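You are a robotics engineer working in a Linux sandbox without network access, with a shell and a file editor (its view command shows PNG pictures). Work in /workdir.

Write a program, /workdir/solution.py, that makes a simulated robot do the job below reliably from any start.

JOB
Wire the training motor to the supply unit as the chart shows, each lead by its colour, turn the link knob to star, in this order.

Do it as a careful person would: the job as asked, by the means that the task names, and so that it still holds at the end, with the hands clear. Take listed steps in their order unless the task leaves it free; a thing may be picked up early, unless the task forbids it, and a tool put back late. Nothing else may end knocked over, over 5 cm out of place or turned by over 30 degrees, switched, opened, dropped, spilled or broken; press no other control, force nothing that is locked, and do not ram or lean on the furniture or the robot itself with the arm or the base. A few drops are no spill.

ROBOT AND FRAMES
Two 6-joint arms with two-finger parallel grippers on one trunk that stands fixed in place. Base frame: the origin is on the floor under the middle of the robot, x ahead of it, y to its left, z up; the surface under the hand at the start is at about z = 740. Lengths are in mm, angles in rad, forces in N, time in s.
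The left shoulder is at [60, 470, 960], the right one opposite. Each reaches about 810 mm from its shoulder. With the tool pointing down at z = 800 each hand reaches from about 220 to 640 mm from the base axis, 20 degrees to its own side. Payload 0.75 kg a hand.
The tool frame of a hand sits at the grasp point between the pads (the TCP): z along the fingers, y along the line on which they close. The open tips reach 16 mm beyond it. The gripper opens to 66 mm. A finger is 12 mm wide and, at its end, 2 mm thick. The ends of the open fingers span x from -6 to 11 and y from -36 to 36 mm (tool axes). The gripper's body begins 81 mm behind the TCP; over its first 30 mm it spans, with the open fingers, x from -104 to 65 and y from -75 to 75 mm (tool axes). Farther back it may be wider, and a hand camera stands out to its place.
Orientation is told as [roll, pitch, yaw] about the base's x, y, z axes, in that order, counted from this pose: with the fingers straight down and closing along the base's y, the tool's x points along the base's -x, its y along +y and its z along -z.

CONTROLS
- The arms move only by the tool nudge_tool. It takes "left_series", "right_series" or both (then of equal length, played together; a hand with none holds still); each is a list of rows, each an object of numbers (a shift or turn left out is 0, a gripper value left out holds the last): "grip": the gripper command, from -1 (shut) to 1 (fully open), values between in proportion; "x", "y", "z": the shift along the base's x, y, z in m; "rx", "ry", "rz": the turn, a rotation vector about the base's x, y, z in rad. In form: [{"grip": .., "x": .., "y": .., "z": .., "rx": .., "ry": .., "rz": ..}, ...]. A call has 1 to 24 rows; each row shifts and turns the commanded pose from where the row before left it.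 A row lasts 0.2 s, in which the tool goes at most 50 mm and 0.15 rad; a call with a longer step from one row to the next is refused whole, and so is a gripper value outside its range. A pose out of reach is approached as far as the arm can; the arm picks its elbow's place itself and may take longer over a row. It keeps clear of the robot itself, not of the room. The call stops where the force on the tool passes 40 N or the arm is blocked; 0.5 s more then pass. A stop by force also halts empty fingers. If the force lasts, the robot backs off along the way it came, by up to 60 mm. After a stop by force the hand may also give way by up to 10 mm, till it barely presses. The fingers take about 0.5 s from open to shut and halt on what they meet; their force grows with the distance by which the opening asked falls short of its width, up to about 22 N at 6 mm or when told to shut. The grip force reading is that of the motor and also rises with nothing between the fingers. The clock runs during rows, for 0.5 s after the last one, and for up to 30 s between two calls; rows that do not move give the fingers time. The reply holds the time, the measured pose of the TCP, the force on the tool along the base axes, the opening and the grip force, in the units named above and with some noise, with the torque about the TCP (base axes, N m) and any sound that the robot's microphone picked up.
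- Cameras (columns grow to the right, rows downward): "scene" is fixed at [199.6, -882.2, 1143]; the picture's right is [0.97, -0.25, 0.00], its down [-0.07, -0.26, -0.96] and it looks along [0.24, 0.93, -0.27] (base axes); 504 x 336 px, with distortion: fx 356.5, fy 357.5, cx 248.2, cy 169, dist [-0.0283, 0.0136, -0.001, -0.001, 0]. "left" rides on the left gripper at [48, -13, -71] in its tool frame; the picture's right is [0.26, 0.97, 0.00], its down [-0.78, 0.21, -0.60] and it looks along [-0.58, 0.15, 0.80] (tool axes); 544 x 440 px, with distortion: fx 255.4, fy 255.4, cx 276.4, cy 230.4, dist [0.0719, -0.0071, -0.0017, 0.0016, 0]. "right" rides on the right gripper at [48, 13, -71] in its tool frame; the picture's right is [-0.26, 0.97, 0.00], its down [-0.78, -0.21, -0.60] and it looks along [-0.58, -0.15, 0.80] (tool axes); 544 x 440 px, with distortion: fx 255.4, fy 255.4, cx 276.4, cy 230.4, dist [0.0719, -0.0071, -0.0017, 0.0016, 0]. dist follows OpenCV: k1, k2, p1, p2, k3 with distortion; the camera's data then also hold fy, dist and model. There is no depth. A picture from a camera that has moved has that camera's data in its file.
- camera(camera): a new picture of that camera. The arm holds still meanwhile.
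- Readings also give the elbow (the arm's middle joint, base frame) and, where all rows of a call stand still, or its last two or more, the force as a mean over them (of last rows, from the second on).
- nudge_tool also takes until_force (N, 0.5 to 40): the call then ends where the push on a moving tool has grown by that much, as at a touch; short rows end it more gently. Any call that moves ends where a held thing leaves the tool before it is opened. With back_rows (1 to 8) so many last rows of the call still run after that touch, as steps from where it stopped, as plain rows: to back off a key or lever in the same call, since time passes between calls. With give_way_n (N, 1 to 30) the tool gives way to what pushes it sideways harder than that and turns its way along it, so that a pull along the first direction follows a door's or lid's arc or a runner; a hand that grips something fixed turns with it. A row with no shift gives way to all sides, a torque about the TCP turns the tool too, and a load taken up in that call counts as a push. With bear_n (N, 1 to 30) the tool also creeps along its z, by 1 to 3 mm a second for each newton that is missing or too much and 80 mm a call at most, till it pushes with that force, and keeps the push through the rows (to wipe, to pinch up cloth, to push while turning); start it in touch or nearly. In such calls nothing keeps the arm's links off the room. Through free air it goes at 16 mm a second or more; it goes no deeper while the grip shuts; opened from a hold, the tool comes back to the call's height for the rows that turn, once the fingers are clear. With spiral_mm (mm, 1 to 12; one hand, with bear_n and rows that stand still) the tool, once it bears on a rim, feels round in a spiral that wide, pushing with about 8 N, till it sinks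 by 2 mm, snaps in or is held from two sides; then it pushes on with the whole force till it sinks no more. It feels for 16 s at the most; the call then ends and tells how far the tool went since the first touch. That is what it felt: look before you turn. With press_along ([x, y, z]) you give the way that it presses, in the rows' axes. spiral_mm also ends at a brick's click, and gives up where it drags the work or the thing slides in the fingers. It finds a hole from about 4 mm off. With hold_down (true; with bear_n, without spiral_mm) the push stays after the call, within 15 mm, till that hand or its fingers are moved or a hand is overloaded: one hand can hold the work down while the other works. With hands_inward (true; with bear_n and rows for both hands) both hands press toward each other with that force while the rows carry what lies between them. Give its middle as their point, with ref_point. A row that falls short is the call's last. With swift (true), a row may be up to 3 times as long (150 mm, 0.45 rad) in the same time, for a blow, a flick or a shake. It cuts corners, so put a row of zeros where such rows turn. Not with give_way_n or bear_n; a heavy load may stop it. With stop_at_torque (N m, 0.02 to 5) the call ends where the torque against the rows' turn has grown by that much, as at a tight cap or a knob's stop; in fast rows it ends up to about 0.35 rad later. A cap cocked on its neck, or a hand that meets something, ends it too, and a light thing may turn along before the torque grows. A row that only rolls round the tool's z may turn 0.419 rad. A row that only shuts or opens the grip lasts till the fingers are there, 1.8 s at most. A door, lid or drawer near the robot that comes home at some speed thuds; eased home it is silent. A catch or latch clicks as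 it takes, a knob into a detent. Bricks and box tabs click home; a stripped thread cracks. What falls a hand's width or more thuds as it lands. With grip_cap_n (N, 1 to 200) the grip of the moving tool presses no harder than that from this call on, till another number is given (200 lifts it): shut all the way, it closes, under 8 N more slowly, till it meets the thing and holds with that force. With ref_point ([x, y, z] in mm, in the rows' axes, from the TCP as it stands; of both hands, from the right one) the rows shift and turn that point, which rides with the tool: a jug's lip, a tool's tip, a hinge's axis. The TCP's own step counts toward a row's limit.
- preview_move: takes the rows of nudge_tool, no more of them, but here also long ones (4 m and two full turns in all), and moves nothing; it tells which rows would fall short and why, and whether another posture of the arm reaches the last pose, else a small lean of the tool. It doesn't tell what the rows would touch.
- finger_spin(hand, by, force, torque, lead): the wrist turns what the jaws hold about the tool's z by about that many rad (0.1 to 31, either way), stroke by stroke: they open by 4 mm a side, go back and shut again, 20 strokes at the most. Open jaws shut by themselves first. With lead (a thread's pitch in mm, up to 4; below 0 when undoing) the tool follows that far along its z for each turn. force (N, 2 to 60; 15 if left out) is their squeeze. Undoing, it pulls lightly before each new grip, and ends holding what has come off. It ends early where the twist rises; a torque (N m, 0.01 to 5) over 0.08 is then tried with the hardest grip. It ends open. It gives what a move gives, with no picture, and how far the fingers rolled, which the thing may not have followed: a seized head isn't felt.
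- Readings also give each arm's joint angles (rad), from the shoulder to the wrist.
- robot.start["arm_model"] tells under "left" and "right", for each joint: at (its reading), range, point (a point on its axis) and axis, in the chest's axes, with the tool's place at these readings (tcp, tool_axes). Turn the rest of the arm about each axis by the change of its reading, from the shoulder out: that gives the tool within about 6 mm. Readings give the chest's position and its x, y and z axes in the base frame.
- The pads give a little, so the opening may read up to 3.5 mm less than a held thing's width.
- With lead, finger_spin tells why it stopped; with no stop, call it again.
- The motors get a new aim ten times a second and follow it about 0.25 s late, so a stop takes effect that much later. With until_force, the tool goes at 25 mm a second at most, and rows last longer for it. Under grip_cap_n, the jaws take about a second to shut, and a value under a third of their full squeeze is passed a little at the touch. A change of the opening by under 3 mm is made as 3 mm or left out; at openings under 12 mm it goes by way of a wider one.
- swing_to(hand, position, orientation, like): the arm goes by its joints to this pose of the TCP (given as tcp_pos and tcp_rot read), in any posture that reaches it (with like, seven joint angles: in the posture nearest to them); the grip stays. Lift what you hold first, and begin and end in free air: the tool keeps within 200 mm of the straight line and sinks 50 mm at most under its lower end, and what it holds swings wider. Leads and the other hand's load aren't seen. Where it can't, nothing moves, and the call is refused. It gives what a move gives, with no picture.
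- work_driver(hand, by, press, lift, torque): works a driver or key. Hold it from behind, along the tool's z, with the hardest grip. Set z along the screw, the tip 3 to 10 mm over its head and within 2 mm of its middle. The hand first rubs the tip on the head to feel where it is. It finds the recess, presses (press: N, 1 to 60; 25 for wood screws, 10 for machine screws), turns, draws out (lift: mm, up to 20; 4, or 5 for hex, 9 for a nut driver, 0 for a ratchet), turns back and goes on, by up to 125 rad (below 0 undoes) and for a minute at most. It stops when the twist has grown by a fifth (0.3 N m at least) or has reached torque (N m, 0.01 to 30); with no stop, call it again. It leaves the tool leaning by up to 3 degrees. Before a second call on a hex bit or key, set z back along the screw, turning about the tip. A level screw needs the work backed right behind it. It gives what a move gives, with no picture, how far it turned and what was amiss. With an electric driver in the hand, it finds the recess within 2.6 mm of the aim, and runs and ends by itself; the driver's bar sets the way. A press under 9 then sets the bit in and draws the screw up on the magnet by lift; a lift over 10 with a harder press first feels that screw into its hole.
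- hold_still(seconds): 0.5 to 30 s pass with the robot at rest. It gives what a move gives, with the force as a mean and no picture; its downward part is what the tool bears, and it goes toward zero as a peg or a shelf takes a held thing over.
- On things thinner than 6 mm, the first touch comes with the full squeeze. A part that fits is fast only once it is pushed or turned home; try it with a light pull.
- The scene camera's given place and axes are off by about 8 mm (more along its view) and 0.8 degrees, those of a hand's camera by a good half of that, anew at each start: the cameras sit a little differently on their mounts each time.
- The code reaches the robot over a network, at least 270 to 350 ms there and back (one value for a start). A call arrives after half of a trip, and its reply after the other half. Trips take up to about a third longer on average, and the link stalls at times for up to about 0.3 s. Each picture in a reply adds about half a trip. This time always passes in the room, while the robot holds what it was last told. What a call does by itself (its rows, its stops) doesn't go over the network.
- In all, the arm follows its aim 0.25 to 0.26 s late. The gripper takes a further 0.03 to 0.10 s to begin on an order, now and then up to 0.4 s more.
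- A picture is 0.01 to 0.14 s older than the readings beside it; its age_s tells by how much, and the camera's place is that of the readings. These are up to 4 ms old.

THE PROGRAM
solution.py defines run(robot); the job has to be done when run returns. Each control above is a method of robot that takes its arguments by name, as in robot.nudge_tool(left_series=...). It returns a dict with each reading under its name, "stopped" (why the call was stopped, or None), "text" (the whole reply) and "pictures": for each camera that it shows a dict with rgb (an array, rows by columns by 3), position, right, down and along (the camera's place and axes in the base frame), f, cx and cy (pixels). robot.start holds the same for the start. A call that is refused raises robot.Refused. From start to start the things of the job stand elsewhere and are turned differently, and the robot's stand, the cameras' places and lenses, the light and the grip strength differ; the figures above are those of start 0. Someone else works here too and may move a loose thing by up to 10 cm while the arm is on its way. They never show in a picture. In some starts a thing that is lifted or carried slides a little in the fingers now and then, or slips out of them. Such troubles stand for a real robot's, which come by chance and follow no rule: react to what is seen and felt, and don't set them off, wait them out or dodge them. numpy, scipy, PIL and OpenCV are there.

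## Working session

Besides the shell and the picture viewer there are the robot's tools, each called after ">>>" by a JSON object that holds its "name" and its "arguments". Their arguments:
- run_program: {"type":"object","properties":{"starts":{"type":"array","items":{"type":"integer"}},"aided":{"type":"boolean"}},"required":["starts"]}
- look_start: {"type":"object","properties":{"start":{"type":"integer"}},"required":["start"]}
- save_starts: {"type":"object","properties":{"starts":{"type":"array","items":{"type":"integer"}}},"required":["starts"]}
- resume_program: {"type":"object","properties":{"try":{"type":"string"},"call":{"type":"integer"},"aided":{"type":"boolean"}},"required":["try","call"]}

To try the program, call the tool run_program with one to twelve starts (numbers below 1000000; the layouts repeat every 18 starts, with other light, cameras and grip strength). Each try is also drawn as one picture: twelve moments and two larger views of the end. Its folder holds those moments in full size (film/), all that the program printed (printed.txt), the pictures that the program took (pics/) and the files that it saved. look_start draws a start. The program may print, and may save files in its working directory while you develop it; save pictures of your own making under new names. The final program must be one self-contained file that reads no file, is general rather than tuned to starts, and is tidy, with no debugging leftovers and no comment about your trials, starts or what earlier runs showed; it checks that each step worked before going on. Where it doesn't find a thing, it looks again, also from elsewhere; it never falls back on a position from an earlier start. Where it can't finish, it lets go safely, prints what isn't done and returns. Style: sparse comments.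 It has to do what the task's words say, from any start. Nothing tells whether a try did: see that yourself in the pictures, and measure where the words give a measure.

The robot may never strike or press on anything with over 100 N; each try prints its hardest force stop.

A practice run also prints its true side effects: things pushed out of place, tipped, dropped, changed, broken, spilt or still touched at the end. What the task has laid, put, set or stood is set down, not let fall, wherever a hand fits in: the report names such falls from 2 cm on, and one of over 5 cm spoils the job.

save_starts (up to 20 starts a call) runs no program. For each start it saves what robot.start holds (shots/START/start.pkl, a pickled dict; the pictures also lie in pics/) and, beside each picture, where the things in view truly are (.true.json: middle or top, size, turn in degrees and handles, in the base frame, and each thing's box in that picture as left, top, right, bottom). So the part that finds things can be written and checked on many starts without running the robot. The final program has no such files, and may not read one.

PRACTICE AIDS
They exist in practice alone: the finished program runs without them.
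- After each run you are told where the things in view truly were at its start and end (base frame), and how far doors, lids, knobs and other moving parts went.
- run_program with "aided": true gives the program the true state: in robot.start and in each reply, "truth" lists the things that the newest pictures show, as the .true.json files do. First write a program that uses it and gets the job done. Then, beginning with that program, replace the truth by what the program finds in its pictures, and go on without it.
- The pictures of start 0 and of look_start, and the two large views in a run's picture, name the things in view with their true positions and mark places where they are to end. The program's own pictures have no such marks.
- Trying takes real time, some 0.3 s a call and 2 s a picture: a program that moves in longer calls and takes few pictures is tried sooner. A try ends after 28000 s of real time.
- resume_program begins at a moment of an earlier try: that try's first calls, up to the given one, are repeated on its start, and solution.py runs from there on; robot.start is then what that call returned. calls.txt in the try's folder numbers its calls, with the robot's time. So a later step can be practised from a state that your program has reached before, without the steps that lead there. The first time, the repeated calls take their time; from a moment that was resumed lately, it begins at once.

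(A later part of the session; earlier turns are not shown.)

```bash
cd /workdir && cat src/e_plug.py src/f_site.py
```

```text
# Plugs. A plug's own axes: along its pin, to the left, up; its place is the middle of its body.

HALF_BODY, HALF_WIDTH, PIN_TIP, TAIL_END = 16.0, 6.5, 32.0, 28.0
BODY = np.array(list(itertools.product((-HALF_BODY, HALF_BODY), (-HALF_WIDTH, HALF_WIDTH), (-HALF_WIDTH, HALF_WIDTH))))


def round_part(*sections):
    angles = np.arange(12) * np.pi / 6
    return np.array([[x, r * np.cos(a), r * np.sin(a)] for x, r in sections for a in angles])


TAIL = round_part((-HALF_BODY, 4.5), (-TAIL_END, 3.0))
CORD = round_part((-TAIL_END, 2.5), (-TAIL_END - 10, 4.0))
PIN = round_part((HALF_BODY, 2.0), (PIN_TIP - 1.4, 2.0), (PIN_TIP, 0.9))


def changes(x=(0,), y=(0,), z=(0,), pitch=(0,), yaw=(0,)):
    return np.array(list(itertools.product(x, y, z, (0,), pitch, yaw)), float)


LYING = changes(np.arange(-4, 4.1), np.arange(-2, 2.1), (-2, 0, 2, 5), (-0.12, 0, 0.12), (-0.1, 0, 0.1))
SLIPPED = changes(x=np.arange(-7, 7.1, 0.7), z=np.arange(-7, 4.1), pitch=np.arange(-0.36, 0.37, 0.04))


class Plug:
    def __init__(self, colour, place, axes, score=0.0):
        self.colour, self.place, self.axes, self.score = colour, np.array(place, float), axes, score

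    def at(self, local):
        return self.place + np.asarray(local, float) @ self.axes.T

    def moved(self, change):
        """Shifted and turned in its own axes."""
        return Plug(self.colour, self.at(change[:3]), self.axes @ turn(change[3:]), self.score)

    def solid(self):
        return Solid(self.at([-2, 0, 0]), self.axes, [2 * HALF_BODY + 12, 2 * HALF_WIDTH, 2 * HALF_WIDTH])


class BenchMap:
    """The colours on a patch of the bench, seen from above."""
    CELL = 1.25

    def __init__(self, views, solids, low, high, height):
        self.low, self.height = np.array(low, float), height
        x, y = np.meshgrid(*(np.arange(a, b, self.CELL) for a, b in zip(low, high)), indexing="ij")
        points = np.dstack([x, y, np.full_like(x, height)])
        names = COLOURS + ("mat",)
        total, weight = np.zeros(x.shape + (len(names),), np.float32), np.zeros(x.shape, np.float32)
        for view in views:
            toward = view.place - points
            distance = np.linalg.norm(toward, axis=2)
            steep = toward[..., 2] / distance
            shown = view.shows(points) & (steep > 0.5) & (distance < 520)
            for solid in solids:
                shown[shown] = ~solid.hides(view, points[shown])
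            if shown.any():
                maps, worth = colour_maps(view), (shown * steep ** 4 * (300 / distance) ** 2).astype(np.float32)
                total += worth[..., None] * np.dstack([view.sample(maps[c], points) for c in names])
                weight += worth
        self.known = (weight > 0).astype(np.float32)
        self.maps = dict(zip(names, (total / np.maximum(weight, 1e-6)[..., None]).transpose(2, 0, 1)))

    def value(self, image, points):
        cells = (np.asarray(points)[..., :2] - self.low) / self.CELL
        return ndimage.map_coordinates(image, np.moveaxis(cells, -1, 0), order=1)

    def plugs(self, colour):
        """Whatever looks like a plug of this colour, the best first."""
        own = self.maps[colour]
        core = cv2.GaussianBlur(own, (0, 0), 3.5 / self.CELL)
        around = cv2.blur(self.maps["mat"], (45, 45)) / np.maximum(cv2.blur(self.known, (45, 45)), 0.05)
        peaks = np.argwhere((core == ndimage.maximum_filter(core, 9)) & (core > 0.55) & (around > 0.3))
        parts = [np.array(list(itertools.product(x, y)), float) for x, y in (
            (np.linspace(-14, 14, 8), (-4.5, -1.5, 1.5, 4.5)), (np.linspace(-14, 14, 8), (-12, 12)),
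            (np.linspace(-38, -20, 6), (0,)), ((-30, -26, -22, 22, 26, 30), (-7.5, 7.5)), ((40, 43, 46), (-3, 0, 3)),
            ((24, 28), (0,)))]
        weights = (1, -0.6, 0.35, -0.4, -0.3, 0 if colour == "grey" else -0.15)
        yaws = np.arange(72) * np.pi / 36
        frames = turn(yaws[:, None] * UP)
        shifts = np.array(list(itertools.product(np.arange(-8, 8.1, 2), (-1.5, 0, 1.5))))
        found = []
        for peak in sorted(peaks, key=lambda k: -core[tuple(k)])[:25]:
            centre = self.low + peak * self.CELL
            score = sum(w * self.value(own, centre + np.einsum("aij,spj->aspi", frames[:, :2, :2], shifts[:, None] + part)).mean(2)
                        for w, part in zip(weights, parts))
            a, s = np.unravel_index(score.argmax(), score.shape)
            found.append(Plug(colour, np.r_[centre + frames[a, :2, :2] @ shifts[s], self.height - 1], frames[a], score.max()))
            found[-1].score *= 0.5 + 0.5 * self.cord(found[-1])
        best = []
        for plug in sorted(found, key=lambda p: -p.score):
            if plug.score > 0.5 and all(np.linalg.norm(plug.place - p.place) > 22 for p in best):
                best.append(plug)
        return best

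    def cord(self, plug):
        """How plainly a thin cord of its colour runs over the mat from the plug's tail, from 0 to 1."""
        run = np.arange(0, 45, 3.0)
        start, first, second = np.array(list(itertools.product(np.linspace(-0.3, 0.3, 7), *[np.linspace(-0.04, 0.04, 9)] * 2))).T
        heading = start[:, None] + first[:, None] * np.minimum(run, 21) + second[:, None] * np.maximum(run - 21, 0)
        along = np.dstack([-np.cos(heading), np.sin(heading), 0 * heading]) @ plug.axes.T
        line, aside = plug.at([-TAIL_END, 0, 0]) + 3 * np.cumsum(along, 1), 7 * np.cross(UP, along)
        own, mat = self.maps[plug.colour], self.maps["mat"]
        beside = np.maximum(*(self.value(own, line + k * aside) for k in (1, -1)))
        on_mat = 0.3 + 0.7 * np.minimum(*(self.value(mat, line + k * aside) for k in (1, -1)))
        seen = self.value(self.known, line)
        plain = ramp(self.value(own, line) - beside, 0.1, 0.5) * on_mat
        return float(np.max((plain * seen + 0.5 * (1 - seen)).mean(1)))


def outline(plug, view):
    """Points on the plug's visible edges, in its own axes, with their normals in the picture and their kind."""
    parts = {"body": BODY, "tail": TAIL, "pin": PIN, "cord": CORD}
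    pixels = {name: view.project(plug.at(part)).astype(np.float32) for name, part in parts.items()}
    hulls = {name: cv2.convexHull(p, returnPoints=False)[:, 0] for name, p in pixels.items()}
    points, normals, kinds = [], [], []
    for name in ("body", "tail", "pin"):
        others = [pixels[other][hulls[other]] for other in parts if other != name]
        for i, j in zip(hulls[name], np.roll(hulls[name], -1)):
            a, b = pixels[name][i], pixels[name][j]
            n = int(np.clip(np.round(np.linalg.norm(b - a) / 2), 1, 40))
            normal = unit([b[1] - a[1], a[0] - b[0] + 1e-9])
            normal *= np.sign(normal @ (a - pixels[name].mean(0)))
            for share in (np.arange(n) + 0.5) / n:
                if all(cv2.pointPolygonTest(o, tuple(map(float, a + share * (b - a))), True) < -1.5 for o in others):
                    points.append(parts[name][i] + share * (parts[name][j] - parts[name][i]))
                    normals.append(normal)
                    kinds.append(name)
    return np.array(points), np.array(normals), np.array(kinds)


class EdgeFinder:
    """How well the edges in a picture bear out a plug's outline."""
    OFFSETS = np.arange(-16, 16.01, 0.5)

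    def __init__(self, view, colour, solids):
        self.view, self.solids, maps = view, solids, colour_maps(view)
        self.own = maps[colour] + {"black": 0.6 * maps["grey"], "grey": 0.4 * maps["black"]}.get(colour, 0)
        self.image = np.sqrt(cv2.GaussianBlur(view.rgb.astype(np.float32), (0, 0), 0.6))
        self.free = np.pad(~view.fingers(3)[2:-2, 2:-2], 2).astype(np.float32)

    def profiles(self, plug):
        """Across each outline point: edges of the right kind, edges of any kind, and how the point moves with the plug."""
        local, normals, kinds = outline(plug, self.view)
        points = plug.at(local)
        keep = self.view.sample(self.free, points) > 0.99
        for solid in self.solids:
            keep &= ~solid.hides(self.view, points)
        if keep.sum() < 8:
            return (np.zeros((0, len(self.OFFSETS))),) * 2 + (np.zeros((0, 6)), kinds[:0])
        local, normals, kinds, pixels = local[keep], normals[keep], kinds[keep], self.view.project(points[keep])
        lines = (pixels[:, None] + self.OFFSETS[:, None] * normals[:, None]).astype(np.float32)
        image, own, free = (cv2.remap(a, lines[..., 0], lines[..., 1], cv2.INTER_LINEAR) for a in (self.image, self.own, self.free))
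        slope = np.linalg.norm(ndimage.gaussian_filter1d(image, 1.2, axis=1, order=1), axis=2) * (free > 0.99)
        own = np.pad(ndimage.uniform_filter1d(own, 4, axis=1), ((0, 0), (4, 4)), mode="edge")
        inner, outer, edge = own[:, :-8], own[:, 8:], slope / (slope + 0.5)
        fitting = np.where(kinds[:, None] == "pin", 0.7 * (1 - 0.8 * outer), 0.1 + 0.2 * inner + 0.7 * ramp(inner - outer, 0, 0.7))
        moves = [self.view.project(plug.moved(d).at(local)) - pixels for d in 1e-3 * np.eye(6)]
        return fitting * edge, edge * ramp(inner, 0.1, 0.5), np.einsum("kni,ni->nk", moves, normals) / 1e-3, kinds


def fit_plug(plug, views, spread, solids=(), search=None):
    """The pose near the given one that fits the pictures; its score is the share of the outline that is borne out."""
    finders, start, change = [EdgeFinder(v, plug.colour, solids) for v in views], plug, np.zeros(6)
    offsets, prior = EdgeFinder.OFFSETS, np.diag(np.array(spread, float) ** -2)
    for window in (None,) * 2 * (search is not None) + (3.0, 2.0, 1.5, 1.2, 1.2):
        strength, plain, J, kinds = (np.concatenate(a) for a in zip(*(f.profiles(plug) for f in finders)))
        if len(J) < 25:
            return Plug(plug.colour, start.place, start.axes)
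        if window is None:
            index = np.clip(np.round(2 * ((search - change) @ J.T - offsets[0])).astype(int), 0, len(offsets) - 1)
            gain = ndimage.gaussian_filter1d(strength, 1.5, axis=1)[np.arange(len(J)), index].sum(1)
            change = search[np.argmax(gain - 0.25 * np.sum(search ** 2 * np.diag(prior), 1))]
        else:
            near = strength * np.exp(-0.5 * (offsets / window) ** 2)
            peak = offsets[near.argmax(1)]
            weight = (strength * (np.abs(offsets - peak[:, None]) <= 1.5)) ** 4
            miss, sure = weight @ offsets / (weight.sum(1) + 1e-12), near.max(1)
            weight = sure / (1 + (miss / (0.6 * window)) ** 2)
            change = change + np.linalg.solve((J.T * weight) @ J + prior, (J.T * weight) @ miss - prior @ change)
        plug = start.moved(change)
    borne = (plain[np.arange(len(J)), near.argmax(1)] > 0.2) & (np.abs(miss) < 1.5)
    plug.score = float(np.mean(borne[kinds != "pin"]))
    return plug


# The bench: what stands and lies where, and how the hands get about on it.

# Poses for the left hand, mirrored for the right: x, y, z, roll, pitch, yaw.
BENCH_VIEWS = [(320, 380, 1000, 0.0, 0.1, 0.0), (450, 350, 1000, 0.0, 0.05, 0.2), (470, 170, 990, -0.2, 0.05, -0.1),
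               (380, 100, 1000, -0.15, -0.1, 0.0), (300, 120, 1000, 0.0, 0.1, 0.2)]
UNIT_VIEWS = [(400, 40, 930, -0.4, 0.1, 1.1), (400, 80, 885, -0.45, -0.3, 0.0), (330, 60, 890, -0.2, -0.55, -0.3),
              (330, 200, 890, 0.1, -0.55, -0.2), (380, 320, 885, 0.2, -0.35, -0.6), (410, 350, 950, 0.0, -0.35, -1.2)]
SPARE_VIEWS = [(360, 260, 1050, 0.0, -0.45, -0.2), (360, 120, 1060, -0.2, -0.4, 0.2), (300, 30, 960, -0.3, -0.45, 0.0),
               (340, 300, 940, 0.2, -0.5, 0.2)]
REST = (300, 430, 1020, 0.0, 0.0, 0.0)
FINGERTIP = np.array([2.25, 0.0, 16.0])
SIGHT = unit([-0.24, 0.0, 0.97])
SEATED = 12.0


def leaning(arm, p, angle):
    """A turn that leans the hand back toward its shoulder."""
    return turn(angle * unit(np.cross(UP, arm.chain.points[1] - p)))


class Site:
    def __init__(self, robot):
        self.arms = [Arm(robot, hand) for hand in HANDS]
        self.units, self.wiring, self.loose, self.seated = {}, None, [], {}
        self.slope = np.array([0.0, 0.0, BENCH])
        self.chart = None

    def bench(self, p):
        return self.slope @ [p[0], p[1], 1]

    def solids(self, margin=0.0, but=None):
        solids = [box.solid(margin) for box in self.units.values()]
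        if "motor" in self.units:
            box = self.units["motor"]
            solids += [Solid(box.middle + box.axes @ centre, box.axes, size) for centre, size in
                       (([55, 0, 43], [40, 40, 22]), ([145, 0, 8], [110, 150, 112]))]
        return solids + [plug.solid() for plug in self.seated.values() if plug is not but]

    def clearance(self, p, R, opening, solids, held=None):
        shape = hand_shape(round(opening))
        if held is not None:
            shape = np.vstack([shape, held.at(BODY), held.at(PIN[-12:])])
        points = p + shape @ R.T
        return min([s.distance(points).min() for s in solids if s.distance(p) < 220], default=99.0)

    def travel(self, arm, p, R, held=None):
        """Up, across and down, by the lowest way that is clear."""
        for other in self.arms:
            if other is not arm and other.busy:
                self.rest(other)
        arm.busy = True
        solids, (p0, R0) = self.solids(), arm.pose
        ends = [(p0, R0), (np.asarray(p, float), R)]
        room = min(6.0, *(self.clearance(a, b, arm.opening, solids, held) - 1 for a, b in ends))
        short = np.linalg.norm(p - p0) < 40 and np.linalg.norm(turn_between(R0, R)) < 0.3
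        for height in (0,) * short + (125, 160, 210):
            tops = [(arm.pulled_in(np.r_[a[:2], max(a[2], self.bench(a) + height)], b), b) for a, b in ends]
            rise = arm.line([tops[0]], 45, slow=False) if np.linalg.norm(tops[0][0] - p0) > 2 else []
            across = arm.sweep((rise or [arm.q])[-1], arm.posture(*tops[1])) if height else []
            path = rise + across + arm.line([ends[1]], 30, start=(rise + across or [arm.q])[-1])
            if all(self.clearance(*arm.chain.true_pose(q), arm.opening, solids, held) > room for q in path):
                if arm.follow(path):
                    raise Trouble(f"the {arm.hand} hand met something on its way")
                return
        raise Trouble(f"the {arm.hand} hand has no clear way")

    def visit(self, arm, pose):
        x, y, z, roll, pitch, yaw = pose
        self.travel(arm, np.array([x, y * arm.side, z], float), attitude(roll * arm.side, pitch, yaw * arm.side))

    def rest(self, arm):
        self.visit(arm, REST)
        arm.busy = False

    def look_around(self, arm, poses):
        views = []
        for pose in poses:
            self.visit(arm, pose)
            arm.grip(FULL_OPENING)
            views.append(arm.look())
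            keep("survey", views[-1])  #D
        return views

    def look_down(self, arm, target, yaw, distance=210.0, pitch=0.0):
        """A picture with the target in the part that the fingers leave free."""
        for lean in np.radians(np.arange(0, 41, 5)):
            for twist in (0, 0.6, -0.6):
                R = leaning(arm, target, lean) @ attitude(0, pitch, yaw + twist)
                p = target - R @ (arm.chain.mount[0] + distance * SIGHT)
                if arm.reaches(p, R) and self.clearance(p, R, FULL_OPENING, self.solids()) > 8:
                    self.travel(arm, p, R)
                    arm.grip(FULL_OPENING)
                    return arm.look()
        raise Trouble(f"the {arm.hand} hand cannot look at {np.round(target)}")

    def survey(self):
        """Calibrates the arms, and finds the units, the wiring and the plugs."""
        chains = [arm.chain for arm in self.arms]
        for arm in self.arms:
            arm.busy = False
        for arm in self.arms:
            self.rest(arm)
        views = [v for arm in self.arms for v in self.look_around(arm, BENCH_VIEWS + UNIT_VIEWS)]
        for attempt in range(2):
            support, marks = calibrate(chains, views)
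            note("support", support)  #D
            for chain in chains:
                chain.tint = mat_tint([v for v in views if v.chain is chain])
            colour_maps.cache_clear()
            self.units = find_units(views)
            if len(self.units) == 2:
                plane = chart_plane(self.units["supply"], marks)
                self.wiring = plane and read_chart(chart_picture(plane, self.units, views))
            borne = [sum(n >= 15 for n, v in zip(support, views) if v.chain is chain) for chain in chains]
            note("units", list(self.units), self.wiring, borne)  #D
            if self.wiring and min(borne) >= 4 or attempt:
                break
            views += [v for arm in self.arms for v in self.look_around(arm, SPARE_VIEWS)]
        if not self.wiring:
            raise Trouble("the chart cannot be read" if len(self.units) == 2 else "the units were not found")
        tracks = ring_tracks(self.units, views)
        for box in self.units.values():
            fit_unit(box, views, tracks)
        self.slope[2] = np.mean([box.middle[2] for box in self.units.values()]) - SOCKET_HEIGHT
        for arm, name in zip(self.arms[::-1], ("motor", "supply")):
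            views += self.look_at_sockets(arm, self.units[name])
        tracks = ring_tracks(self.units, views)
        support, marks = calibrate(chains, views, [t for t in tracks.values() if len(t) > 2])  #D
        for box in self.units.values():
            n = fit_unit(box, views, tracks)  #D
            note(box.name, n, box.middle, np.degrees(box.yaw), [len(tracks[box.name, k]) for k in range(5)])  #D
        note("support", support)  #D
        LOG["err"] = {a.hand: a.chain.error.copy() for a in self.arms}  #D
        self.find_loose(views)
        points = [p.place - HALF_WIDTH * UP for p in self.loose]
        points = np.array(points + [s - SOCKET_HEIGHT * UP for box in self.units.values() for s in box.sockets[::2]])
        terms = np.c_[points[:, :2], np.ones(len(points))]
        self.slope = least_squares(lambda x: np.r_[terms @ x - points[:, 2], 100 * x[:2]], self.slope, loss="cauchy").x
        note("bench", self.slope * [1e3, 1e3, 1], terms @ self.slope - points[:, 2])  #D

    def look_at_sockets(self, arm, box):
        views = []
        for socket in box.sockets[::2]:
            for lean in np.radians(np.arange(0, 36, 5)):
                R = leaning(arm, socket, lean) @ attitude(0, -0.3, box.yaw)
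                p = socket + box.axes @ [-75, 0, 25]
                if arm.reaches(p, R) and self.clearance(p, R, arm.opening, self.solids()) > 15:
                    self.travel(arm, p, R)
                    views.append(arm.look())
                    keep("sockets", views[-1])  #D
                    break
        return views

    def plugs_in(self, views, bench_map, colour):
        """The plugs of a colour on a map whose outlines the best of the pictures bear out."""
        found, solids = [], self.solids()
        for guess in bench_map.plugs(colour)[:6]:
            guess.place[2] = self.bench(guess.place) + HALF_WIDTH
            near = [v for v in views if v.shows(guess.at(BODY)).all() and unit(v.place - guess.place)[2] > 0.6]
            near = sorted(near, key=lambda v: np.linalg.norm(v.place - guess.place))[:3]
            if near:
                plug = fit_plug(guess, near, [3, 3, 3, 0.1, 0.1, 0.15], solids, LYING)
                note("  cand", colour, plug.place, guess.score, plug.score, len(near))  #D
                if plug.score > 0.62 and all(np.linalg.norm(plug.place - p.place) > 22 for p in found):
                    found.append(Plug(colour, plug.place, plug.axes, plug.score + 0.5 * guess.score))
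        return sorted(found, key=lambda p: -p.score)

    def find_loose(self, views):
        bench_map = BenchMap(views, self.solids(4), (190, -560), (640, 560), self.bench([400, 0]) + 7.5)
        self.loose = [plug for colour in COLOURS if self.open_sockets(colour)
                      for plug in self.plugs_in(views, bench_map, colour)[:len(self.open_sockets(colour))]]
        note("loose", [(p.colour, p.place.round()) for p in self.loose])  #D
        self.map = bench_map

    def scan(self, spare=False):
        arms = sorted(self.arms, key=lambda arm: not arm.busy)
        self.find_loose([v for arm in arms for v in self.look_around(arm, BENCH_VIEWS + UNIT_VIEWS[1:5] * spare)])

    def open_sockets(self, colour):
        return [name for name in RINGS if (name, colour) not in self.seated]
```

```bash
cd /workdir && cat src/g_job.py devhead.py devtail.py build.py dev.py show.py
```

```text
# The job: each plug is picked up, carried to its socket and pushed home; then the knob is turned.

def levelled(axes):
    """The plug's axes without their roll."""
    left = unit(np.cross(UP, axes[:, 0]))
    return np.column_stack([axes[:, 0], left, np.cross(axes[:, 0], left)])


def in_hand(plug, p, R):
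    """The plug in the tool's axes, as the fingers centre and square it."""
    place, along = R.T @ (plug.place - p) * [1, 0, 1], unit(R.T @ plug.axes[:, 0] * [1, 0, 1])
    left = np.array([0.0, -np.sign(along[0]), 0.0])
    return Plug(plug.colour, place, np.column_stack([along, left, np.cross(along, left)]))


def on_tool(held, p, R):
    return Plug(held.colour, p + R @ held.place, R @ held.axes)


class Grasp:
    """The fingertips' place on a plug, the hand's pitch and roll about it, and the opening on the way in."""

    def __init__(self, along, aside, rise, pitch, roll, opening):
        self.spot, self.pitch, self.roll, self.opening = np.array([along, aside, rise]), pitch, roll, opening

    def pose(self, plug):
        axes = levelled(plug.axes)
        R = axes @ turn([self.roll, 0, 0]) @ attitude(0, -self.pitch, 0)
        return plug.place + axes @ self.spot - R @ FINGERTIP, R


class Job(Site):
    def socket(self, name, colour):
        return self.units[name].sockets[self.wiring[colour][name]]

    def socket_pose(self, arm, name, colour, held):
        """The hand's attitude for this socket with the least roll that reaches it, and a cost; None if there is none."""
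        box, tip, options = self.units[name], held.at([PIN_TIP, 0, 0]), []
        home = self.socket(name, colour) + SEATED * box.axes[:, 0]
        others = [plug.solid() for plug in self.seated.values()]
        for roll in np.arange(-12, 39, 3):
            R = box.axes @ turn([-arm.side * np.radians(roll), 0, 0]) @ held.axes.T
            p = home - R @ tip
            if arm.stretch(p, R) <= REACH and self.clearance(p, R, 20, [box.solid()]) > 2:
                room = self.clearance(p, R, 20, others)
                ease = max(0, arm.stretch(p, R) - REACH + 20)
                options.append((abs(roll) + 0.4 * ease + 8 * max(0, 4 - room), roll, R))
        return min(options, key=lambda option: option[0])[::2] if options else None

    def hand_for(self, name, colour):
        """The arm and the pitch of the grasp with which a plug best goes into this socket."""
        options = []
        for arm, pitch in itertools.product(self.arms, np.radians([15, 21, 27])):
            plug = Plug(colour, np.zeros(3), np.eye(3))
            pose = self.socket_pose(arm, name, colour, in_hand(plug, *Grasp(-4, 0, -2, pitch, 0, 24).pose(plug)))
            if pose:
                options.append((pose[0] + 90 * pitch + 60 * (arm is not self.arms[name == "motor"]), arm, pitch))
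        if not options:
            raise Trouble(f"the {name}'s socket for the {colour} lead is out of reach")
        return min(options, key=lambda option: option[0])[1:]

    def plan_grasp(self, arm, plug, bench_map, others, pitch, failed):
        """The least costly grasp: one fit for the socket if a pitch is given, else any that lifts the plug."""
        solids = [s for s in self.solids(but=plug) if s.distance(plug.place) < 200]
        others = [p.solid() for p in others if np.linalg.norm(p.place - plug.place) < 70]
        clutter = np.max([bench_map.maps[c] for c in COLOURS if c != plug.colour], axis=0)
        axes, options = levelled(plug.axes), []
        places = (-4, -8, 0, -11) if pitch else (-4, -10, 4, 11, -21)
        pitches = (pitch,) if pitch else np.radians([15, 0, 30, -20])
        rolls = (0, 8, -8) if pitch else (0, 15, -15, 26, -26, 35, -35)
        for along, (opening, aside), rise, tilt, roll in itertools.product(
                places, ((26, 0), (21, 0), (21, 2), (21, -2), (18, 0)), (-2.3, -0.3), pitches, np.radians(rolls)):
            grasp = Grasp(along, aside, rise, tilt, roll, opening)
            gap = opening / 2 - abs(aside) - HALF_WIDTH
            cost = 0.12 * abs(along + 4) + 2.5 / gap + 0.5 * (rise + 2.3) + 6 * abs(roll) + 2 * abs(tilt - pitches[0])
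            swept = np.array([[x, side * y, 0] for side in (1, -1) for x in along + np.linspace(-6, 6, 5)
                              for y in np.linspace(8.5, opening / 2 + side * aside + 4, 4)])
            cost += (12 if rise < -1 else 4) * bench_map.value(clutter, plug.place + swept @ axes.T).mean()
            cost += sum(4 for g in failed if abs(g.spot[0] - along) < 3 and abs(g.roll - roll) < 0.1)
            options.append((cost, grasp))
        best = (np.inf, None)
        for cost, grasp in sorted(options, key=lambda option: option[0]):
            if cost >= best[0]:
                break
            p, R = grasp.pose(plug)
            low = min(c[2] - self.bench(c) for side in (1, -1) for c in p + finger_corners(grasp.opening, side)[:4] @ R.T)
            room = self.clearance(p, R, grasp.opening, solids)
            if low > 0.8 and room > 2 and arm.reaches(p, R):
                cost += max(0, 5 - room) + 1.5 * max(0, 1.5 - self.clearance(p, R, grasp.opening, others))
                best = min(best, (cost, grasp), key=lambda option: option[0])
        return best

    def find_again(self, arm, plug):
        """Looks at a loose plug from above; returns the picture, its map and the plug as it lies now."""
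        yaw = np.arctan2(plug.axes[1, 0], plug.axes[0, 0])
        for _ in range(3):
            view = self.look_down(arm, plug.place, yaw)
            keep("above " + plug.colour, view)  #D
            bench_map = BenchMap([view], self.solids(3), plug.place[:2] - 140, plug.place[:2] + 140, self.bench(plug.place) + 7.5)
            found = self.plugs_in([view], bench_map, plug.colour)
            if not found:
                break
            now = min(found, key=lambda p: np.linalg.norm(p.place - plug.place))
            settled = np.linalg.norm(now.place - plug.place) < 35
            plug.place, plug.axes = now.place, now.axes
            if settled:
                return view, bench_map
        self.loose.remove(plug)
        raise Trouble(f"the {plug.colour} plug is not where it was")

    def pick_up(self, arm, plug, grasp, above):
        """Returns the plug in the tool's axes."""
        p, R = grasp.pose(plug)
        arm.grip(grasp.opening)
        self.travel(arm, p - 19 * R[:, 2], R)
        near = arm.look()
        keep("near " + plug.colour, near)  #D
        seen = fit_plug(plug, [above, near], [3, 3, 3, 0.1, 0.12, 0.15], self.solids(but=plug), LYING)
        check = fit_plug(seen, [near], [0.5, 0.5, 0.5, 0.02, 0.02, 0.02], self.solids(but=plug))
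        note("near", seen.place, seen.place[2] - self.bench(seen.place), np.degrees(seen.axes[2]), seen.score, check.score, truth(arm, seen))  #D
        if check.score < 0.5:
            raise Trouble(f"the {plug.colour} plug has moved")
        p, R = grasp.pose(seen)
        for back in (11, 5, 0):
            if arm.move(p - back * R[:, 2], R):
                raise Trouble(f"the fingers met something at the {plug.colour} plug")
            note("  down", arm.pose[0] - p + back * R[:, 2], arm.force)  #D
        if (p - arm.pose[0]) @ R[:, 2] > 1.0:
            arm.move(p, R)
            note("  down", arm.pose[0] - p, arm.force)  #D
        if (p - arm.pose[0]) @ R[:, 2] > 2.5:
            raise Trouble(f"the fingers do not get down beside the {plug.colour} plug")
        arm.grip(0)
        held = in_hand(seen, *arm.pose)
        note("shut", arm.opening, held.place, np.degrees(np.arcsin(held.axes[2, 0])), truth(arm, on_tool(held, *arm.pose)))  #D
        if not (10.5 if grasp.spot[0] > -HALF_BODY else 3) < arm.opening < 13.5:
            raise Trouble(f"the fingers did not close on the {plug.colour} plug")
        back = p - 30 * R[:, 2] - 12 * seen.axes[:, 0]
        clear = self.clearance(back, R, arm.opening, self.solids(), held) > 4
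        arm.move(back if clear else p - 30 * R[:, 2], R, via=[(p - 12 * R[:, 2], R)])
        return self.check_hold(arm, held)[0]

    def check_hold(self, arm, held):
        view = arm.look()
        keep("held " + held.colour, view, held=(held.place, held.axes))  #D
        if arm.opening < 3:
            raise Trouble(f"the {held.colour} plug has slipped out")
        seen = fit_plug(on_tool(held, view.tcp, view.tool), [view], [3, 0.4, 2, 0.02, 0.12, 0.02], search=SLIPPED)
        now = in_hand(seen, view.tcp, view.tool)
        change = (now.at([PIN_TIP, 0, 0]) - held.at([PIN_TIP, 0, 0])) @ held.axes
        note("hold", arm.opening, seen.score, change, np.degrees(held.axes[:, 2] @ now.axes[:, 0]), truth(arm, on_tool(held, *arm.pose)))  #D
        return held, view

    def insert(self, arm, held, name):
        colour, box = held.colour, self.units[name]
        socket, way = self.socket(name, colour), box.axes[:, 0]
        R, tip = self.socket_pose(arm, name, colour, held)[1], held.at([PIN_TIP, 0, 0])
        self.travel(arm, socket - 18 * way - R @ tip, R, held)
        held, view = self.check_hold(arm, held)
        ring = sight_ring(view, socket, box.axes, 2.5, lambda points: on_tool(held, view.tcp, view.tool).solid().hides(view, points))
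        note("ring", None if ring is None else ring - socket, "roll", np.degrees(np.arcsin((R @ held.axes)[2, 1])), arm.stretch(*arm.pose))  #D
        for gap in (12, 8, 5, 2.5, 0, -2, -4):
            arm.move(socket - gap * way - R @ tip, R)
            note("  in", gap, arm.pose[0] + arm.pose[1] @ tip - socket, arm.force, truth(arm, on_tool(held, *arm.pose)))  #D
        for gone in arm.press(tip, way, (3, 6, 9, 12, 15, 18, 21)):
            note("  push", arm.pose[0] + arm.pose[1] @ tip - socket, arm.force, truth(arm, on_tool(held, *arm.pose)))  #D
        note("  eased", arm.pose[0] + arm.pose[1] @ tip - socket, arm.force, truth(arm, on_tool(held, *arm.pose)))  #D
        keep("pushed " + colour, arm.look(), held=(held.place, held.axes))  #D
        home = Plug(colour, socket + (SEATED - PIN_TIP) * way, R @ held.axes)
        arm.grip(20)
        p, R = arm.pose
        arm.move(arm.pulled_in(p - 30 * R[:, 2], R), R, via=[(p - 12 * R[:, 2], R)])
        view = arm.look()
        keep("left " + colour, view)  #D
        seen = fit_plug(home, [view], [3, 0.7, 0.7, 0.5, 0.08, 0.05], search=SLIPPED)
        note("seated", seen.score, seen.at([PIN_TIP, 0, 0]) - socket, np.degrees(seen.axes[2]), truth(arm, home))  #D
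        self.seated[name, colour] = home

    def shadows(self, name, colour, plug):
        """Whether a plug on the bench lies under a lead that is put into this socket."""
        ahead, aside, _ = (plug.place - self.socket(name, colour)) @ self.units[name].axes
        return -105 < ahead < 10 and abs(aside) < 65

    def next_task(self, failures):
        """The plug to take next and the unit that it goes to."""
        options = []
        for plug in self.loose:
            twins = [p for p in self.loose if p.colour == plug.colour and p is not plug]
            names = self.open_sockets(plug.colour)
            if twins:
                names = [names[plug.place[1] < twins[0].place[1]]]
            for name in names:
                socket, side = self.socket(name, plug.colour), 1 if name == "supply" else -1
                cost = 0.02 * side * socket[1] + 0.002 * np.linalg.norm(socket - plug.place)
                cost += 20 * sum(self.shadows(name, plug.colour, p) for p in self.loose if p is not plug)
                cost += sum(0.02 * max(0, np.linalg.norm(socket - p.place) - 500) for p in twins)
                cost += 1.5 * (not self.arms[name == "motor"].busy) + 6 * len(failures.get((name, plug.colour), ()))
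                options.append((cost, plug, name))
        return min(options, key=lambda option: option[0])[1:]

    def wire(self):
        failures = {}
        for _ in range(14):
            if len(self.seated) == 10:
                break
            if not self.loose:
                self.scan()
            plug, name = self.next_task(failures)
            arm, pitch = self.hand_for(name, plug.colour)
            note("TASK", plug.colour, name, arm.hand, np.degrees(pitch), plug.place)  #D
            failed, grasp = failures.setdefault((name, plug.colour), []), None
            try:
                above, bench_map = self.find_again(arm, plug)
                others = [p for c in COLOURS if c != plug.colour for p in bench_map.plugs(c) if p.score > 0.7]
                cost, grasp = self.plan_grasp(arm, plug, bench_map, others, pitch, failed)
                note("grasp", cost, grasp and vars(grasp))  #D
                if grasp is None:
                    self.loose.remove(plug)
                    continue
                held = self.pick_up(arm, plug, grasp, above)
                self.loose.remove(plug)
                self.insert(arm, held, name)
            except Trouble as trouble:
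                note("TROUBLE", trouble)  #D
                if grasp:
                    failed.append(grasp)
                arm.grip(max(arm.opening, 22))


def run(robot):
    job = Job(robot)
    job.survey()
    job.wire()
    for arm in job.arms:
        job.rest(arm)

import pickle, time
LOG = dict(views=[], calls=[], notes=[])
_TXT = open("log.txt", "w")
np.set_printoptions(precision=2, suppress=True, linewidth=220)
def note(*a):
    _TXT.write(f"[{len(LOG['calls'])}] " + " ".join(str(round(float(x), 2)) if isinstance(x, (float, np.floating)) else str(x) for x in a) + "\n"); _TXT.flush()
def keep(tag, view, **info):
    LOG["views"].append(dict(tag=tag, call=len(LOG["calls"]), rgb=view.rgb, f=view.f, centre=view.centre, dist=view.dist, q=view.q, opening=view.opening,
        hand="left" if view.chain.points[0][1] > 0 else "right", error=view.chain.error.copy(), **info))
    note("view", len(LOG["views"]) - 1, tag)
class Recorder:
    def __init__(self, robot):
        self._r = robot; self.start = robot.start; self.Refused = robot.Refused; LOG["start"] = dict(robot.start)
    def __getattr__(self, name):
        f = getattr(self._r, name)
        def g(**k):
            o = f(**k)
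            LOG["calls"].append((name, k, {a: b for a, b in o.items() if a != "pictures"}))
            return o
        return g
def dump():
    pickle.dump(LOG, open("log.pkl", "wb"))
def truth(arm, plug):
    t = [np.array(x["centre"]) for x in arm.reply.get("truth", []) if x["name"] == plug.colour + " plug"]
    if not t: return ""
    c = plug.at([8, 0, 0]); t = min(t, key=lambda x: np.linalg.norm(x - c))
    return f"T{t.astype(int)} e{np.round(c - t, 1)}"
_run = run
def run(robot):
    robot = Recorder(robot)
    LOG["truth"] = robot.start.get("truth")
    try: _run(robot)
    finally: dump()
import glob,sys,re
src=''.join(open(f).read() for f in sorted(glob.glob('/workdir/src/*.py')))
if 'final' in sys.argv: src=''.join(l for l in src.splitlines(True) if not l.rstrip().endswith('#D'))
else: src+=open('/workdir/devhead.py').read()+''.join(open(f).read() for f in sys.argv[1:])+open('/workdir/devtail.py').read()
compile(src,'solution.py','exec'); open('/workdir/solution.py','w').write(src); print(src.count('\n'),'lines')
import glob,pickle,time,sys,json
for f in sorted(glob.glob('/workdir/src/*.py')): exec(compile(open(f).read(),f,'exec'))
from mont import mont
np.set_printoptions(precision=2,suppress=True,linewidth=220)
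def load0(run):
    D=pickle.load(open(f'/workdir/runs/{run}/log.pkl','rb'))
    ch={h:Chain(D['start'],h) for h in HANDS}
    V=[View(l[2]['pictures'][l[1]],ch[l[1]],np.array(l[3][l[1]+'_joint angles'])[JOINTS],l[3][l[1]+'_gripper_width']) for l in D['log']]
    return D,ch,V
def bgr(a): return cv2.cvtColor(np.ascontiguousarray(a),cv2.COLOR_RGB2BGR)
def errstr(e): return f'off {np.degrees(e[:6])} cam {e[6:9]} {np.degrees(e[9:])}'
def load(run):
    import copy
    d=glob.glob(f'/workdir/runs/{run}*')[0]
    D=pickle.load(open(d+'/log.pkl','rb'))
    ch={h:Chain(D['start'],h) for h in HANDS};V=[]
    for r in D['views']:
        v=View.__new__(View);v.__dict__.update(r);v.chain=copy.copy(ch[r['hand']]);v.chain.error=r['error'];v.update();V.append(v)
    return D,V
def note(*a): print(*a)
def keep(*a,**k): pass
def load10(s,run='010'):
    D,V=load(f'{run}_start{s}')
    ch={h:Chain(D['start'],h) for h in HANDS}
    for h in HANDS: ch[h].error=D['err'][h]
    for v in V: v.chain=ch[v.hand]; v.update()
    T=D['truth']; P=[]
    for t in T:
        if t['name'].endswith('plug'):
            c=np.array(t['centre']); L=[u for u in T if u['name']==t['name'].replace('plug','lead')]
            e=min(L[0]['corners'],key=lambda q:np.linalg.norm(q-c)); P.append((t['name'].split()[0],c,unit(c-e)))
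    kn=np.array([t for t in T if t['name']=='link knob'][0]['pivot'])
    return D,V,ch,P,kn
def loadc(s,run='010'):
    D,V,ch,P,kn=load10(s,run); C=pickle.load(open(f'/workdir/runs/{run}_start{s}/cal.pkl','rb'))
    for h in ch: ch[h].error=C['err'][h]; ch[h].tint=C['tint'][h]
    for v in V: v.update()
    return D,V,ch,P,kn,{n:Unit(n,*a) for n,a in C['U'].items()},C['marks']
def dots(im,v,X,col=(0,0,255),r=2,sc=1):
    for p in v.project(np.array(X,float).reshape(-1,3)): cv2.circle(im,tuple(np.round(((p+.5)*sc-.5)*8).astype(int)),r*8,col,-1,cv2.LINE_AA,3)
CC=dict(brown=(30,80,160),black=(0,0,0),grey=(150,150,150),blue=(255,60,0),green=(0,180,0),mat=(200,240,255))
def draw_map(m):
    im=sum(m.maps[c][...,None]*np.array(CC[c]) for c in CC)/np.maximum(sum(m.maps.values()),1e-3)[...,None]+(1-m.known[...,None])*[255,200,255]
    return np.ascontiguousarray(np.clip(im,0,255).astype(np.uint8))
def crop(v,plug,txt='',r=60,sc=2,more=()):
    im=cv2.resize(bgr(v.rgb),None,fx=sc,fy=sc,interpolation=cv2.INTER_CUBIC)
    for p,col in list(more)+[(plug,(0,0,255))]:
        L=outline(p,v)[0]
        if len(L):
            for q in v.project(p.at(L)):
                x,y=np.round((q+.5)*sc-.5).astype(int)
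                if 0<=y<im.shape[0] and 0<=x<im.shape[1]: im[y,x]=col
    c=np.clip(v.project(plug.place),0,[543,439]); im=cv2.getRectSubPix(im,(2*r*sc,2*r*sc),tuple(map(float,np.round(c*sc)+.5)))
    cv2.putText(im,txt,(2,12),0,.42,(255,0,255),1); return im
exec(open('dev.py').read())
D,V=load(sys.argv[1]); cols=int(sys.argv[2]); sc=float(sys.argv[3])
idx=[int(a) for a in sys.argv[4:]] or range(len(V))
ims=[]
for i in idx:
    im=bgr(V[i].rgb); cv2.putText(im,f'{i} {V[i].tag}',(4,16),0,.6,(0,0,255),2); ims.append(im)
cv2.imwrite('v/a.png',mont(ims,cols,sc))
```

```bash
cd /workdir && sed -i 's/short = np.linalg.norm(p - p0) < 40 and np.linalg.norm(turn_between(R0, R)) < 0.3/short = bool(np.linalg.norm(p - p0) < 40 and np.linalg.norm(turn_between(R0, R)) < 0.3)/' src/f_site.py && python build.py && ls runs | tail -5
```

```text
1419 lines
010_start6
010_start7
010_start8
011_start2
011_start8
```

>>> {"name": "run_program", "arguments": {"starts": [8], "aided": true}}

```text
start 8: the program crashed; ended at 122 s after 62 calls; force stops 0; side effects: none; picture: runs/012_start8/film.png
truly, at the start (base frame, mm): brown lead middle [393.0, -46.0, 743.0]; brown plug middle [391.0, 216.0, 746.0], turned 128.0 degrees; brown plug middle [394.0, -308.0, 746.0], turned 130.0 degrees; black lead middle [486.0, -18.0, 743.0]; black plug middle [498.0, 244.0, 746.0], turned 45.0 degrees; black plug middle [473.0, -280.0, 746.0], turned 53.0 degrees; grey lead middle [332.0, -123.0, 743.0]; grey plug middle [313.0, 138.0, 746.0], turned 54.0 degrees; grey plug middle [351.0, -384.0, 746.0], turned 50.0 degrees; blue lead middle [433.0, -9.0, 743.0]; blue plug middle [437.0, 253.0, 746.0], turned 86.0 degrees; blue plug middle [429.0, -271.0, 746.0],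 turned 62.0 degrees; green lead middle [446.0, -153.0, 743.0]; green plug middle [447.0, 108.0, 746.0], turned 128.0 degrees; green plug middle [418.0, -413.0, 746.0], turned 95.0 degrees; link knob middle [582.0, -170.0, 830.0], turned to -45.0 degrees (shut -45.0, open 45.0)
truly, at the end (base frame, mm): brown lead middle [393.0, -46.0, 743.0]; brown plug middle [391.0, 216.0, 746.0], turned 128.0 degrees; brown plug middle [394.0, -308.0, 746.0], turned 130.0 degrees; black lead middle [486.0, -18.0, 743.0]; black plug middle [473.0, -280.0, 746.0], turned 53.0 degrees; grey lead middle [332.0, -123.0, 743.0]; grey plug middle [313.0, 138.0, 746.0], turned 54.0 degrees; grey plug middle [351.0, -384.0, 746.0], turned 50.0 degrees; blue lead middle [433.0, -9.0, 743.0]; blue plug middle [437.0, 253.0, 746.0], turned 86.0 degrees; blue plug middle [429.0, -271.0, 746.0], turned 62.0 degrees; green lead middle [446.0, -153.0, 743.0]; green plug middle [447.0, 108.0, 746.0], turned 128.0 degrees; green plug middle [418.0, -413.0, 746.0], turned 95.0 degrees; link knob middle [582.0, -170.0, 830.0], turned to -45.0 degrees (shut -45.0, open 45.0); relay middle [360.0, -585.0, 758.0], turned -78.0 degrees
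truly, parts that move: link knob turns from -45 (shut) to 45 (open) degrees: -45 at the start, -45 to -45 on the way, -45 at the end
Traceback (most recent call last):
  File "solution.py", line 1418, in run
    try: _run(robot)
         ~~~~^^^^^^^
  File "solution.py", line 1383, in run
    job.wire()
    ~~~~~~~~^^
  File "solution.py", line 1358, in wire
    plug, name = self.next_task(failures)
                 ~~~~~~~~~~~~~~^^^^^^^^^^
  File "solution.py", line 1341, in next_task
    names = [names[plug.place[1] < twins[0].place[1]]]
             ~~~~~^^^^^^^^^^^^^^^^^^^^^^^^^^^^^^^^^^^
TypeError: list indices must be integers or slices, not numpy.bool
```

```bash
cd /workdir && cat runs/012_start8/log.txt | grep -v view; sed -i 's/names = \[names\[plug.place\[1\] < twins\[0\].place\[1\]\]\]/names = names[:1] if plug.place[1] > twins[0].place[1] else names[1:]/' src/g_job.py && python build.py
```

```text
[49] support [ 57  18 131 319 160 109 195 170 200 258  55   0   1  87 222  54  50 238 243 163 151  99]
[49] units ['supply', 'motor'] {'brown': {'supply': 0, 'motor': 2}, 'black': {'supply': 1, 'motor': 1}, 'grey': {'supply': 2, 'motor': 3}, 'blue': {'supply': 3, 'motor': 4}, 'green': {'supply': 4, 'motor': 0}} [np.int64(11), np.int64(9)]
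[62] supply 45 [532.43  82.81 790.46] -0.01 [10, 9, 8, 11, 11]
[62] motor 38 [ 533.86 -167.6   789.34] 0.22 [7, 8, 9, 9, 8]
[62] support [ 54  18 133 308 150 121 214 193 198 247  55   0   4 100 222  65  73 259 281 202 166 102  61  54  25  73  87  91]
[62]   cand brown [393.61 210.56 749.51] 1.34 0.86 3
[62]   cand brown [ 399.63 -296.87  745.88] 1.29 0.99 3
[62]   cand brown [ 631.88 -508.99  753.77] 0.53 0.48 2
[62]   cand black [ 478.3  -269.79  746.01] 1.16 0.92 3
[62]   cand black [499.81 237.66 749.76] 1.15 0.92 3
[62]   cand black [ 589.54 -471.14  743.94] 0.57 0.43 3
[62]   cand black [ 478.65 -479.16  753.58] 0.55 0.4 3
[62]   cand grey [316.61 133.53 747.63] 1.31 0.93 1
[62]   cand grey [ 355.88 -374.85  747.09] 1.29 0.98 2
[62]   cand grey [612.83 353.12 752.4 ] 0.76 0.55 3
[62]   cand grey [372.57 352.2  748.75] 0.6 0.57 1
[62]   cand grey [332.34 351.71 748.5 ] 0.57 0.58 1
[62]   cand blue [439.43 246.61 749.86] 1.3 0.94 3
[62]   cand blue [ 433.08 -260.76  747.63] 1.25 0.96 3
[62]   cand blue [ 270.66 -460.62  747.96] 0.61 0.58 2
[62]   cand blue [ 625.7  -464.15  749.46] 0.55 0.65 2
[62]   cand green [451.37 103.18 746.76] 1.32 0.92 3
[62]   cand green [ 425.33 -403.45  745.92] 1.32 0.99 3
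[62] loose [('brown', array([ 400., -297.,  746.])), ('brown', array([394., 211., 750.])), ('black', array([ 478., -270.,  746.])), ('black', array([500., 238., 750.])), ('grey', array([ 356., -375.,  747.])), ('grey', array([317., 134., 748.])), ('blue', array([ 433., -261.,  748.])), ('blue', array([439., 247., 750.])), ('green', array([ 425., -403.,  746.])), ('green', array([451., 103., 747.]))]
[62] bench [  3.56   4.85 740.15] [ 0.76 -0.44  1.04 -0.18 -0.99  0.79 -0.7  -0.45  0.29  2.    0.37 -0.01 -0.4   0.29 -0.1  -0.48]
1419 lines
```

>>> {"name": "run_program", "arguments": {"starts": [8], "aided": true}}

```text
start 8: the program ran to its end; ended at 305 s after 166 calls; force stops 1, the hardest at 40 N; side effects: none; picture: runs/013_start8/film.png
truly, at the start (base frame, mm): brown lead middle [393.0, -46.0, 743.0]; brown plug middle [391.0, 216.0, 746.0], turned 128.0 degrees; brown plug middle [394.0, -308.0, 746.0], turned 130.0 degrees; black lead middle [486.0, -18.0, 743.0]; black plug middle [498.0, 244.0, 746.0], turned 45.0 degrees; black plug middle [473.0, -280.0, 746.0], turned 53.0 degrees; grey lead middle [332.0, -123.0, 743.0]; grey plug middle [313.0, 138.0, 746.0], turned 54.0 degrees; grey plug middle [351.0, -384.0, 746.0], turned 50.0 degrees; blue lead middle [433.0, -9.0, 743.0]; blue plug middle [437.0, 253.0, 746.0], turned 86.0 degrees; blue plug middle [429.0, -271.0, 746.0], turned 62.0 degrees; green lead middle [446.0, -153.0, 743.0]; green plug middle [447.0, 108.0, 746.0], turned 128.0 degrees; green plug middle [418.0, -413.0, 746.0], turned 95.0 degrees; link knob middle [582.0, -170.0, 830.0], turned to -45.0 degrees (shut -45.0, open 45.0)
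truly, at the end (base frame, mm): brown lead middle [392.0, -46.0, 743.0]; brown plug middle [391.0, 216.0, 746.0], turned 106.0 degrees; brown plug middle [394.0, -308.0, 746.0], turned 93.0 degrees; black lead middle [486.0, -18.0, 743.0]; black plug middle [498.0, 244.0, 746.0], turned 57.0 degrees; black plug middle [473.0, -279.0, 746.0], turned 64.0 degrees; grey lead middle [381.0, -95.0, 755.0]; grey plug middle [349.0, -349.0, 746.0], turned 85.0 degrees; blue lead middle [391.0, -46.0, 746.0]; blue plug middle [412.0, -280.0, 746.0], turned 179.0 degrees; green lead middle [425.0, -167.0, 753.0]; green plug middle [418.0, -417.0, 746.0], turned 157.0 degrees; link knob middle [582.0, -170.0, 830.0], turned to -45.0 degrees (shut -45.0, open 45.0); new coil middle [380.0, 505.0, 755.0], turned -90.0 degrees; relay middle [360.0, -585.0, 758.0], turned -78.0 degrees; scrap tray middle [505.0, 430.0, 755.0], turned -90.0 degrees
truly, parts that move: link knob turns from -45 (shut) to 45 (open) degrees: -45 at the start, -45 to -45 on the way, -45 at the end
```

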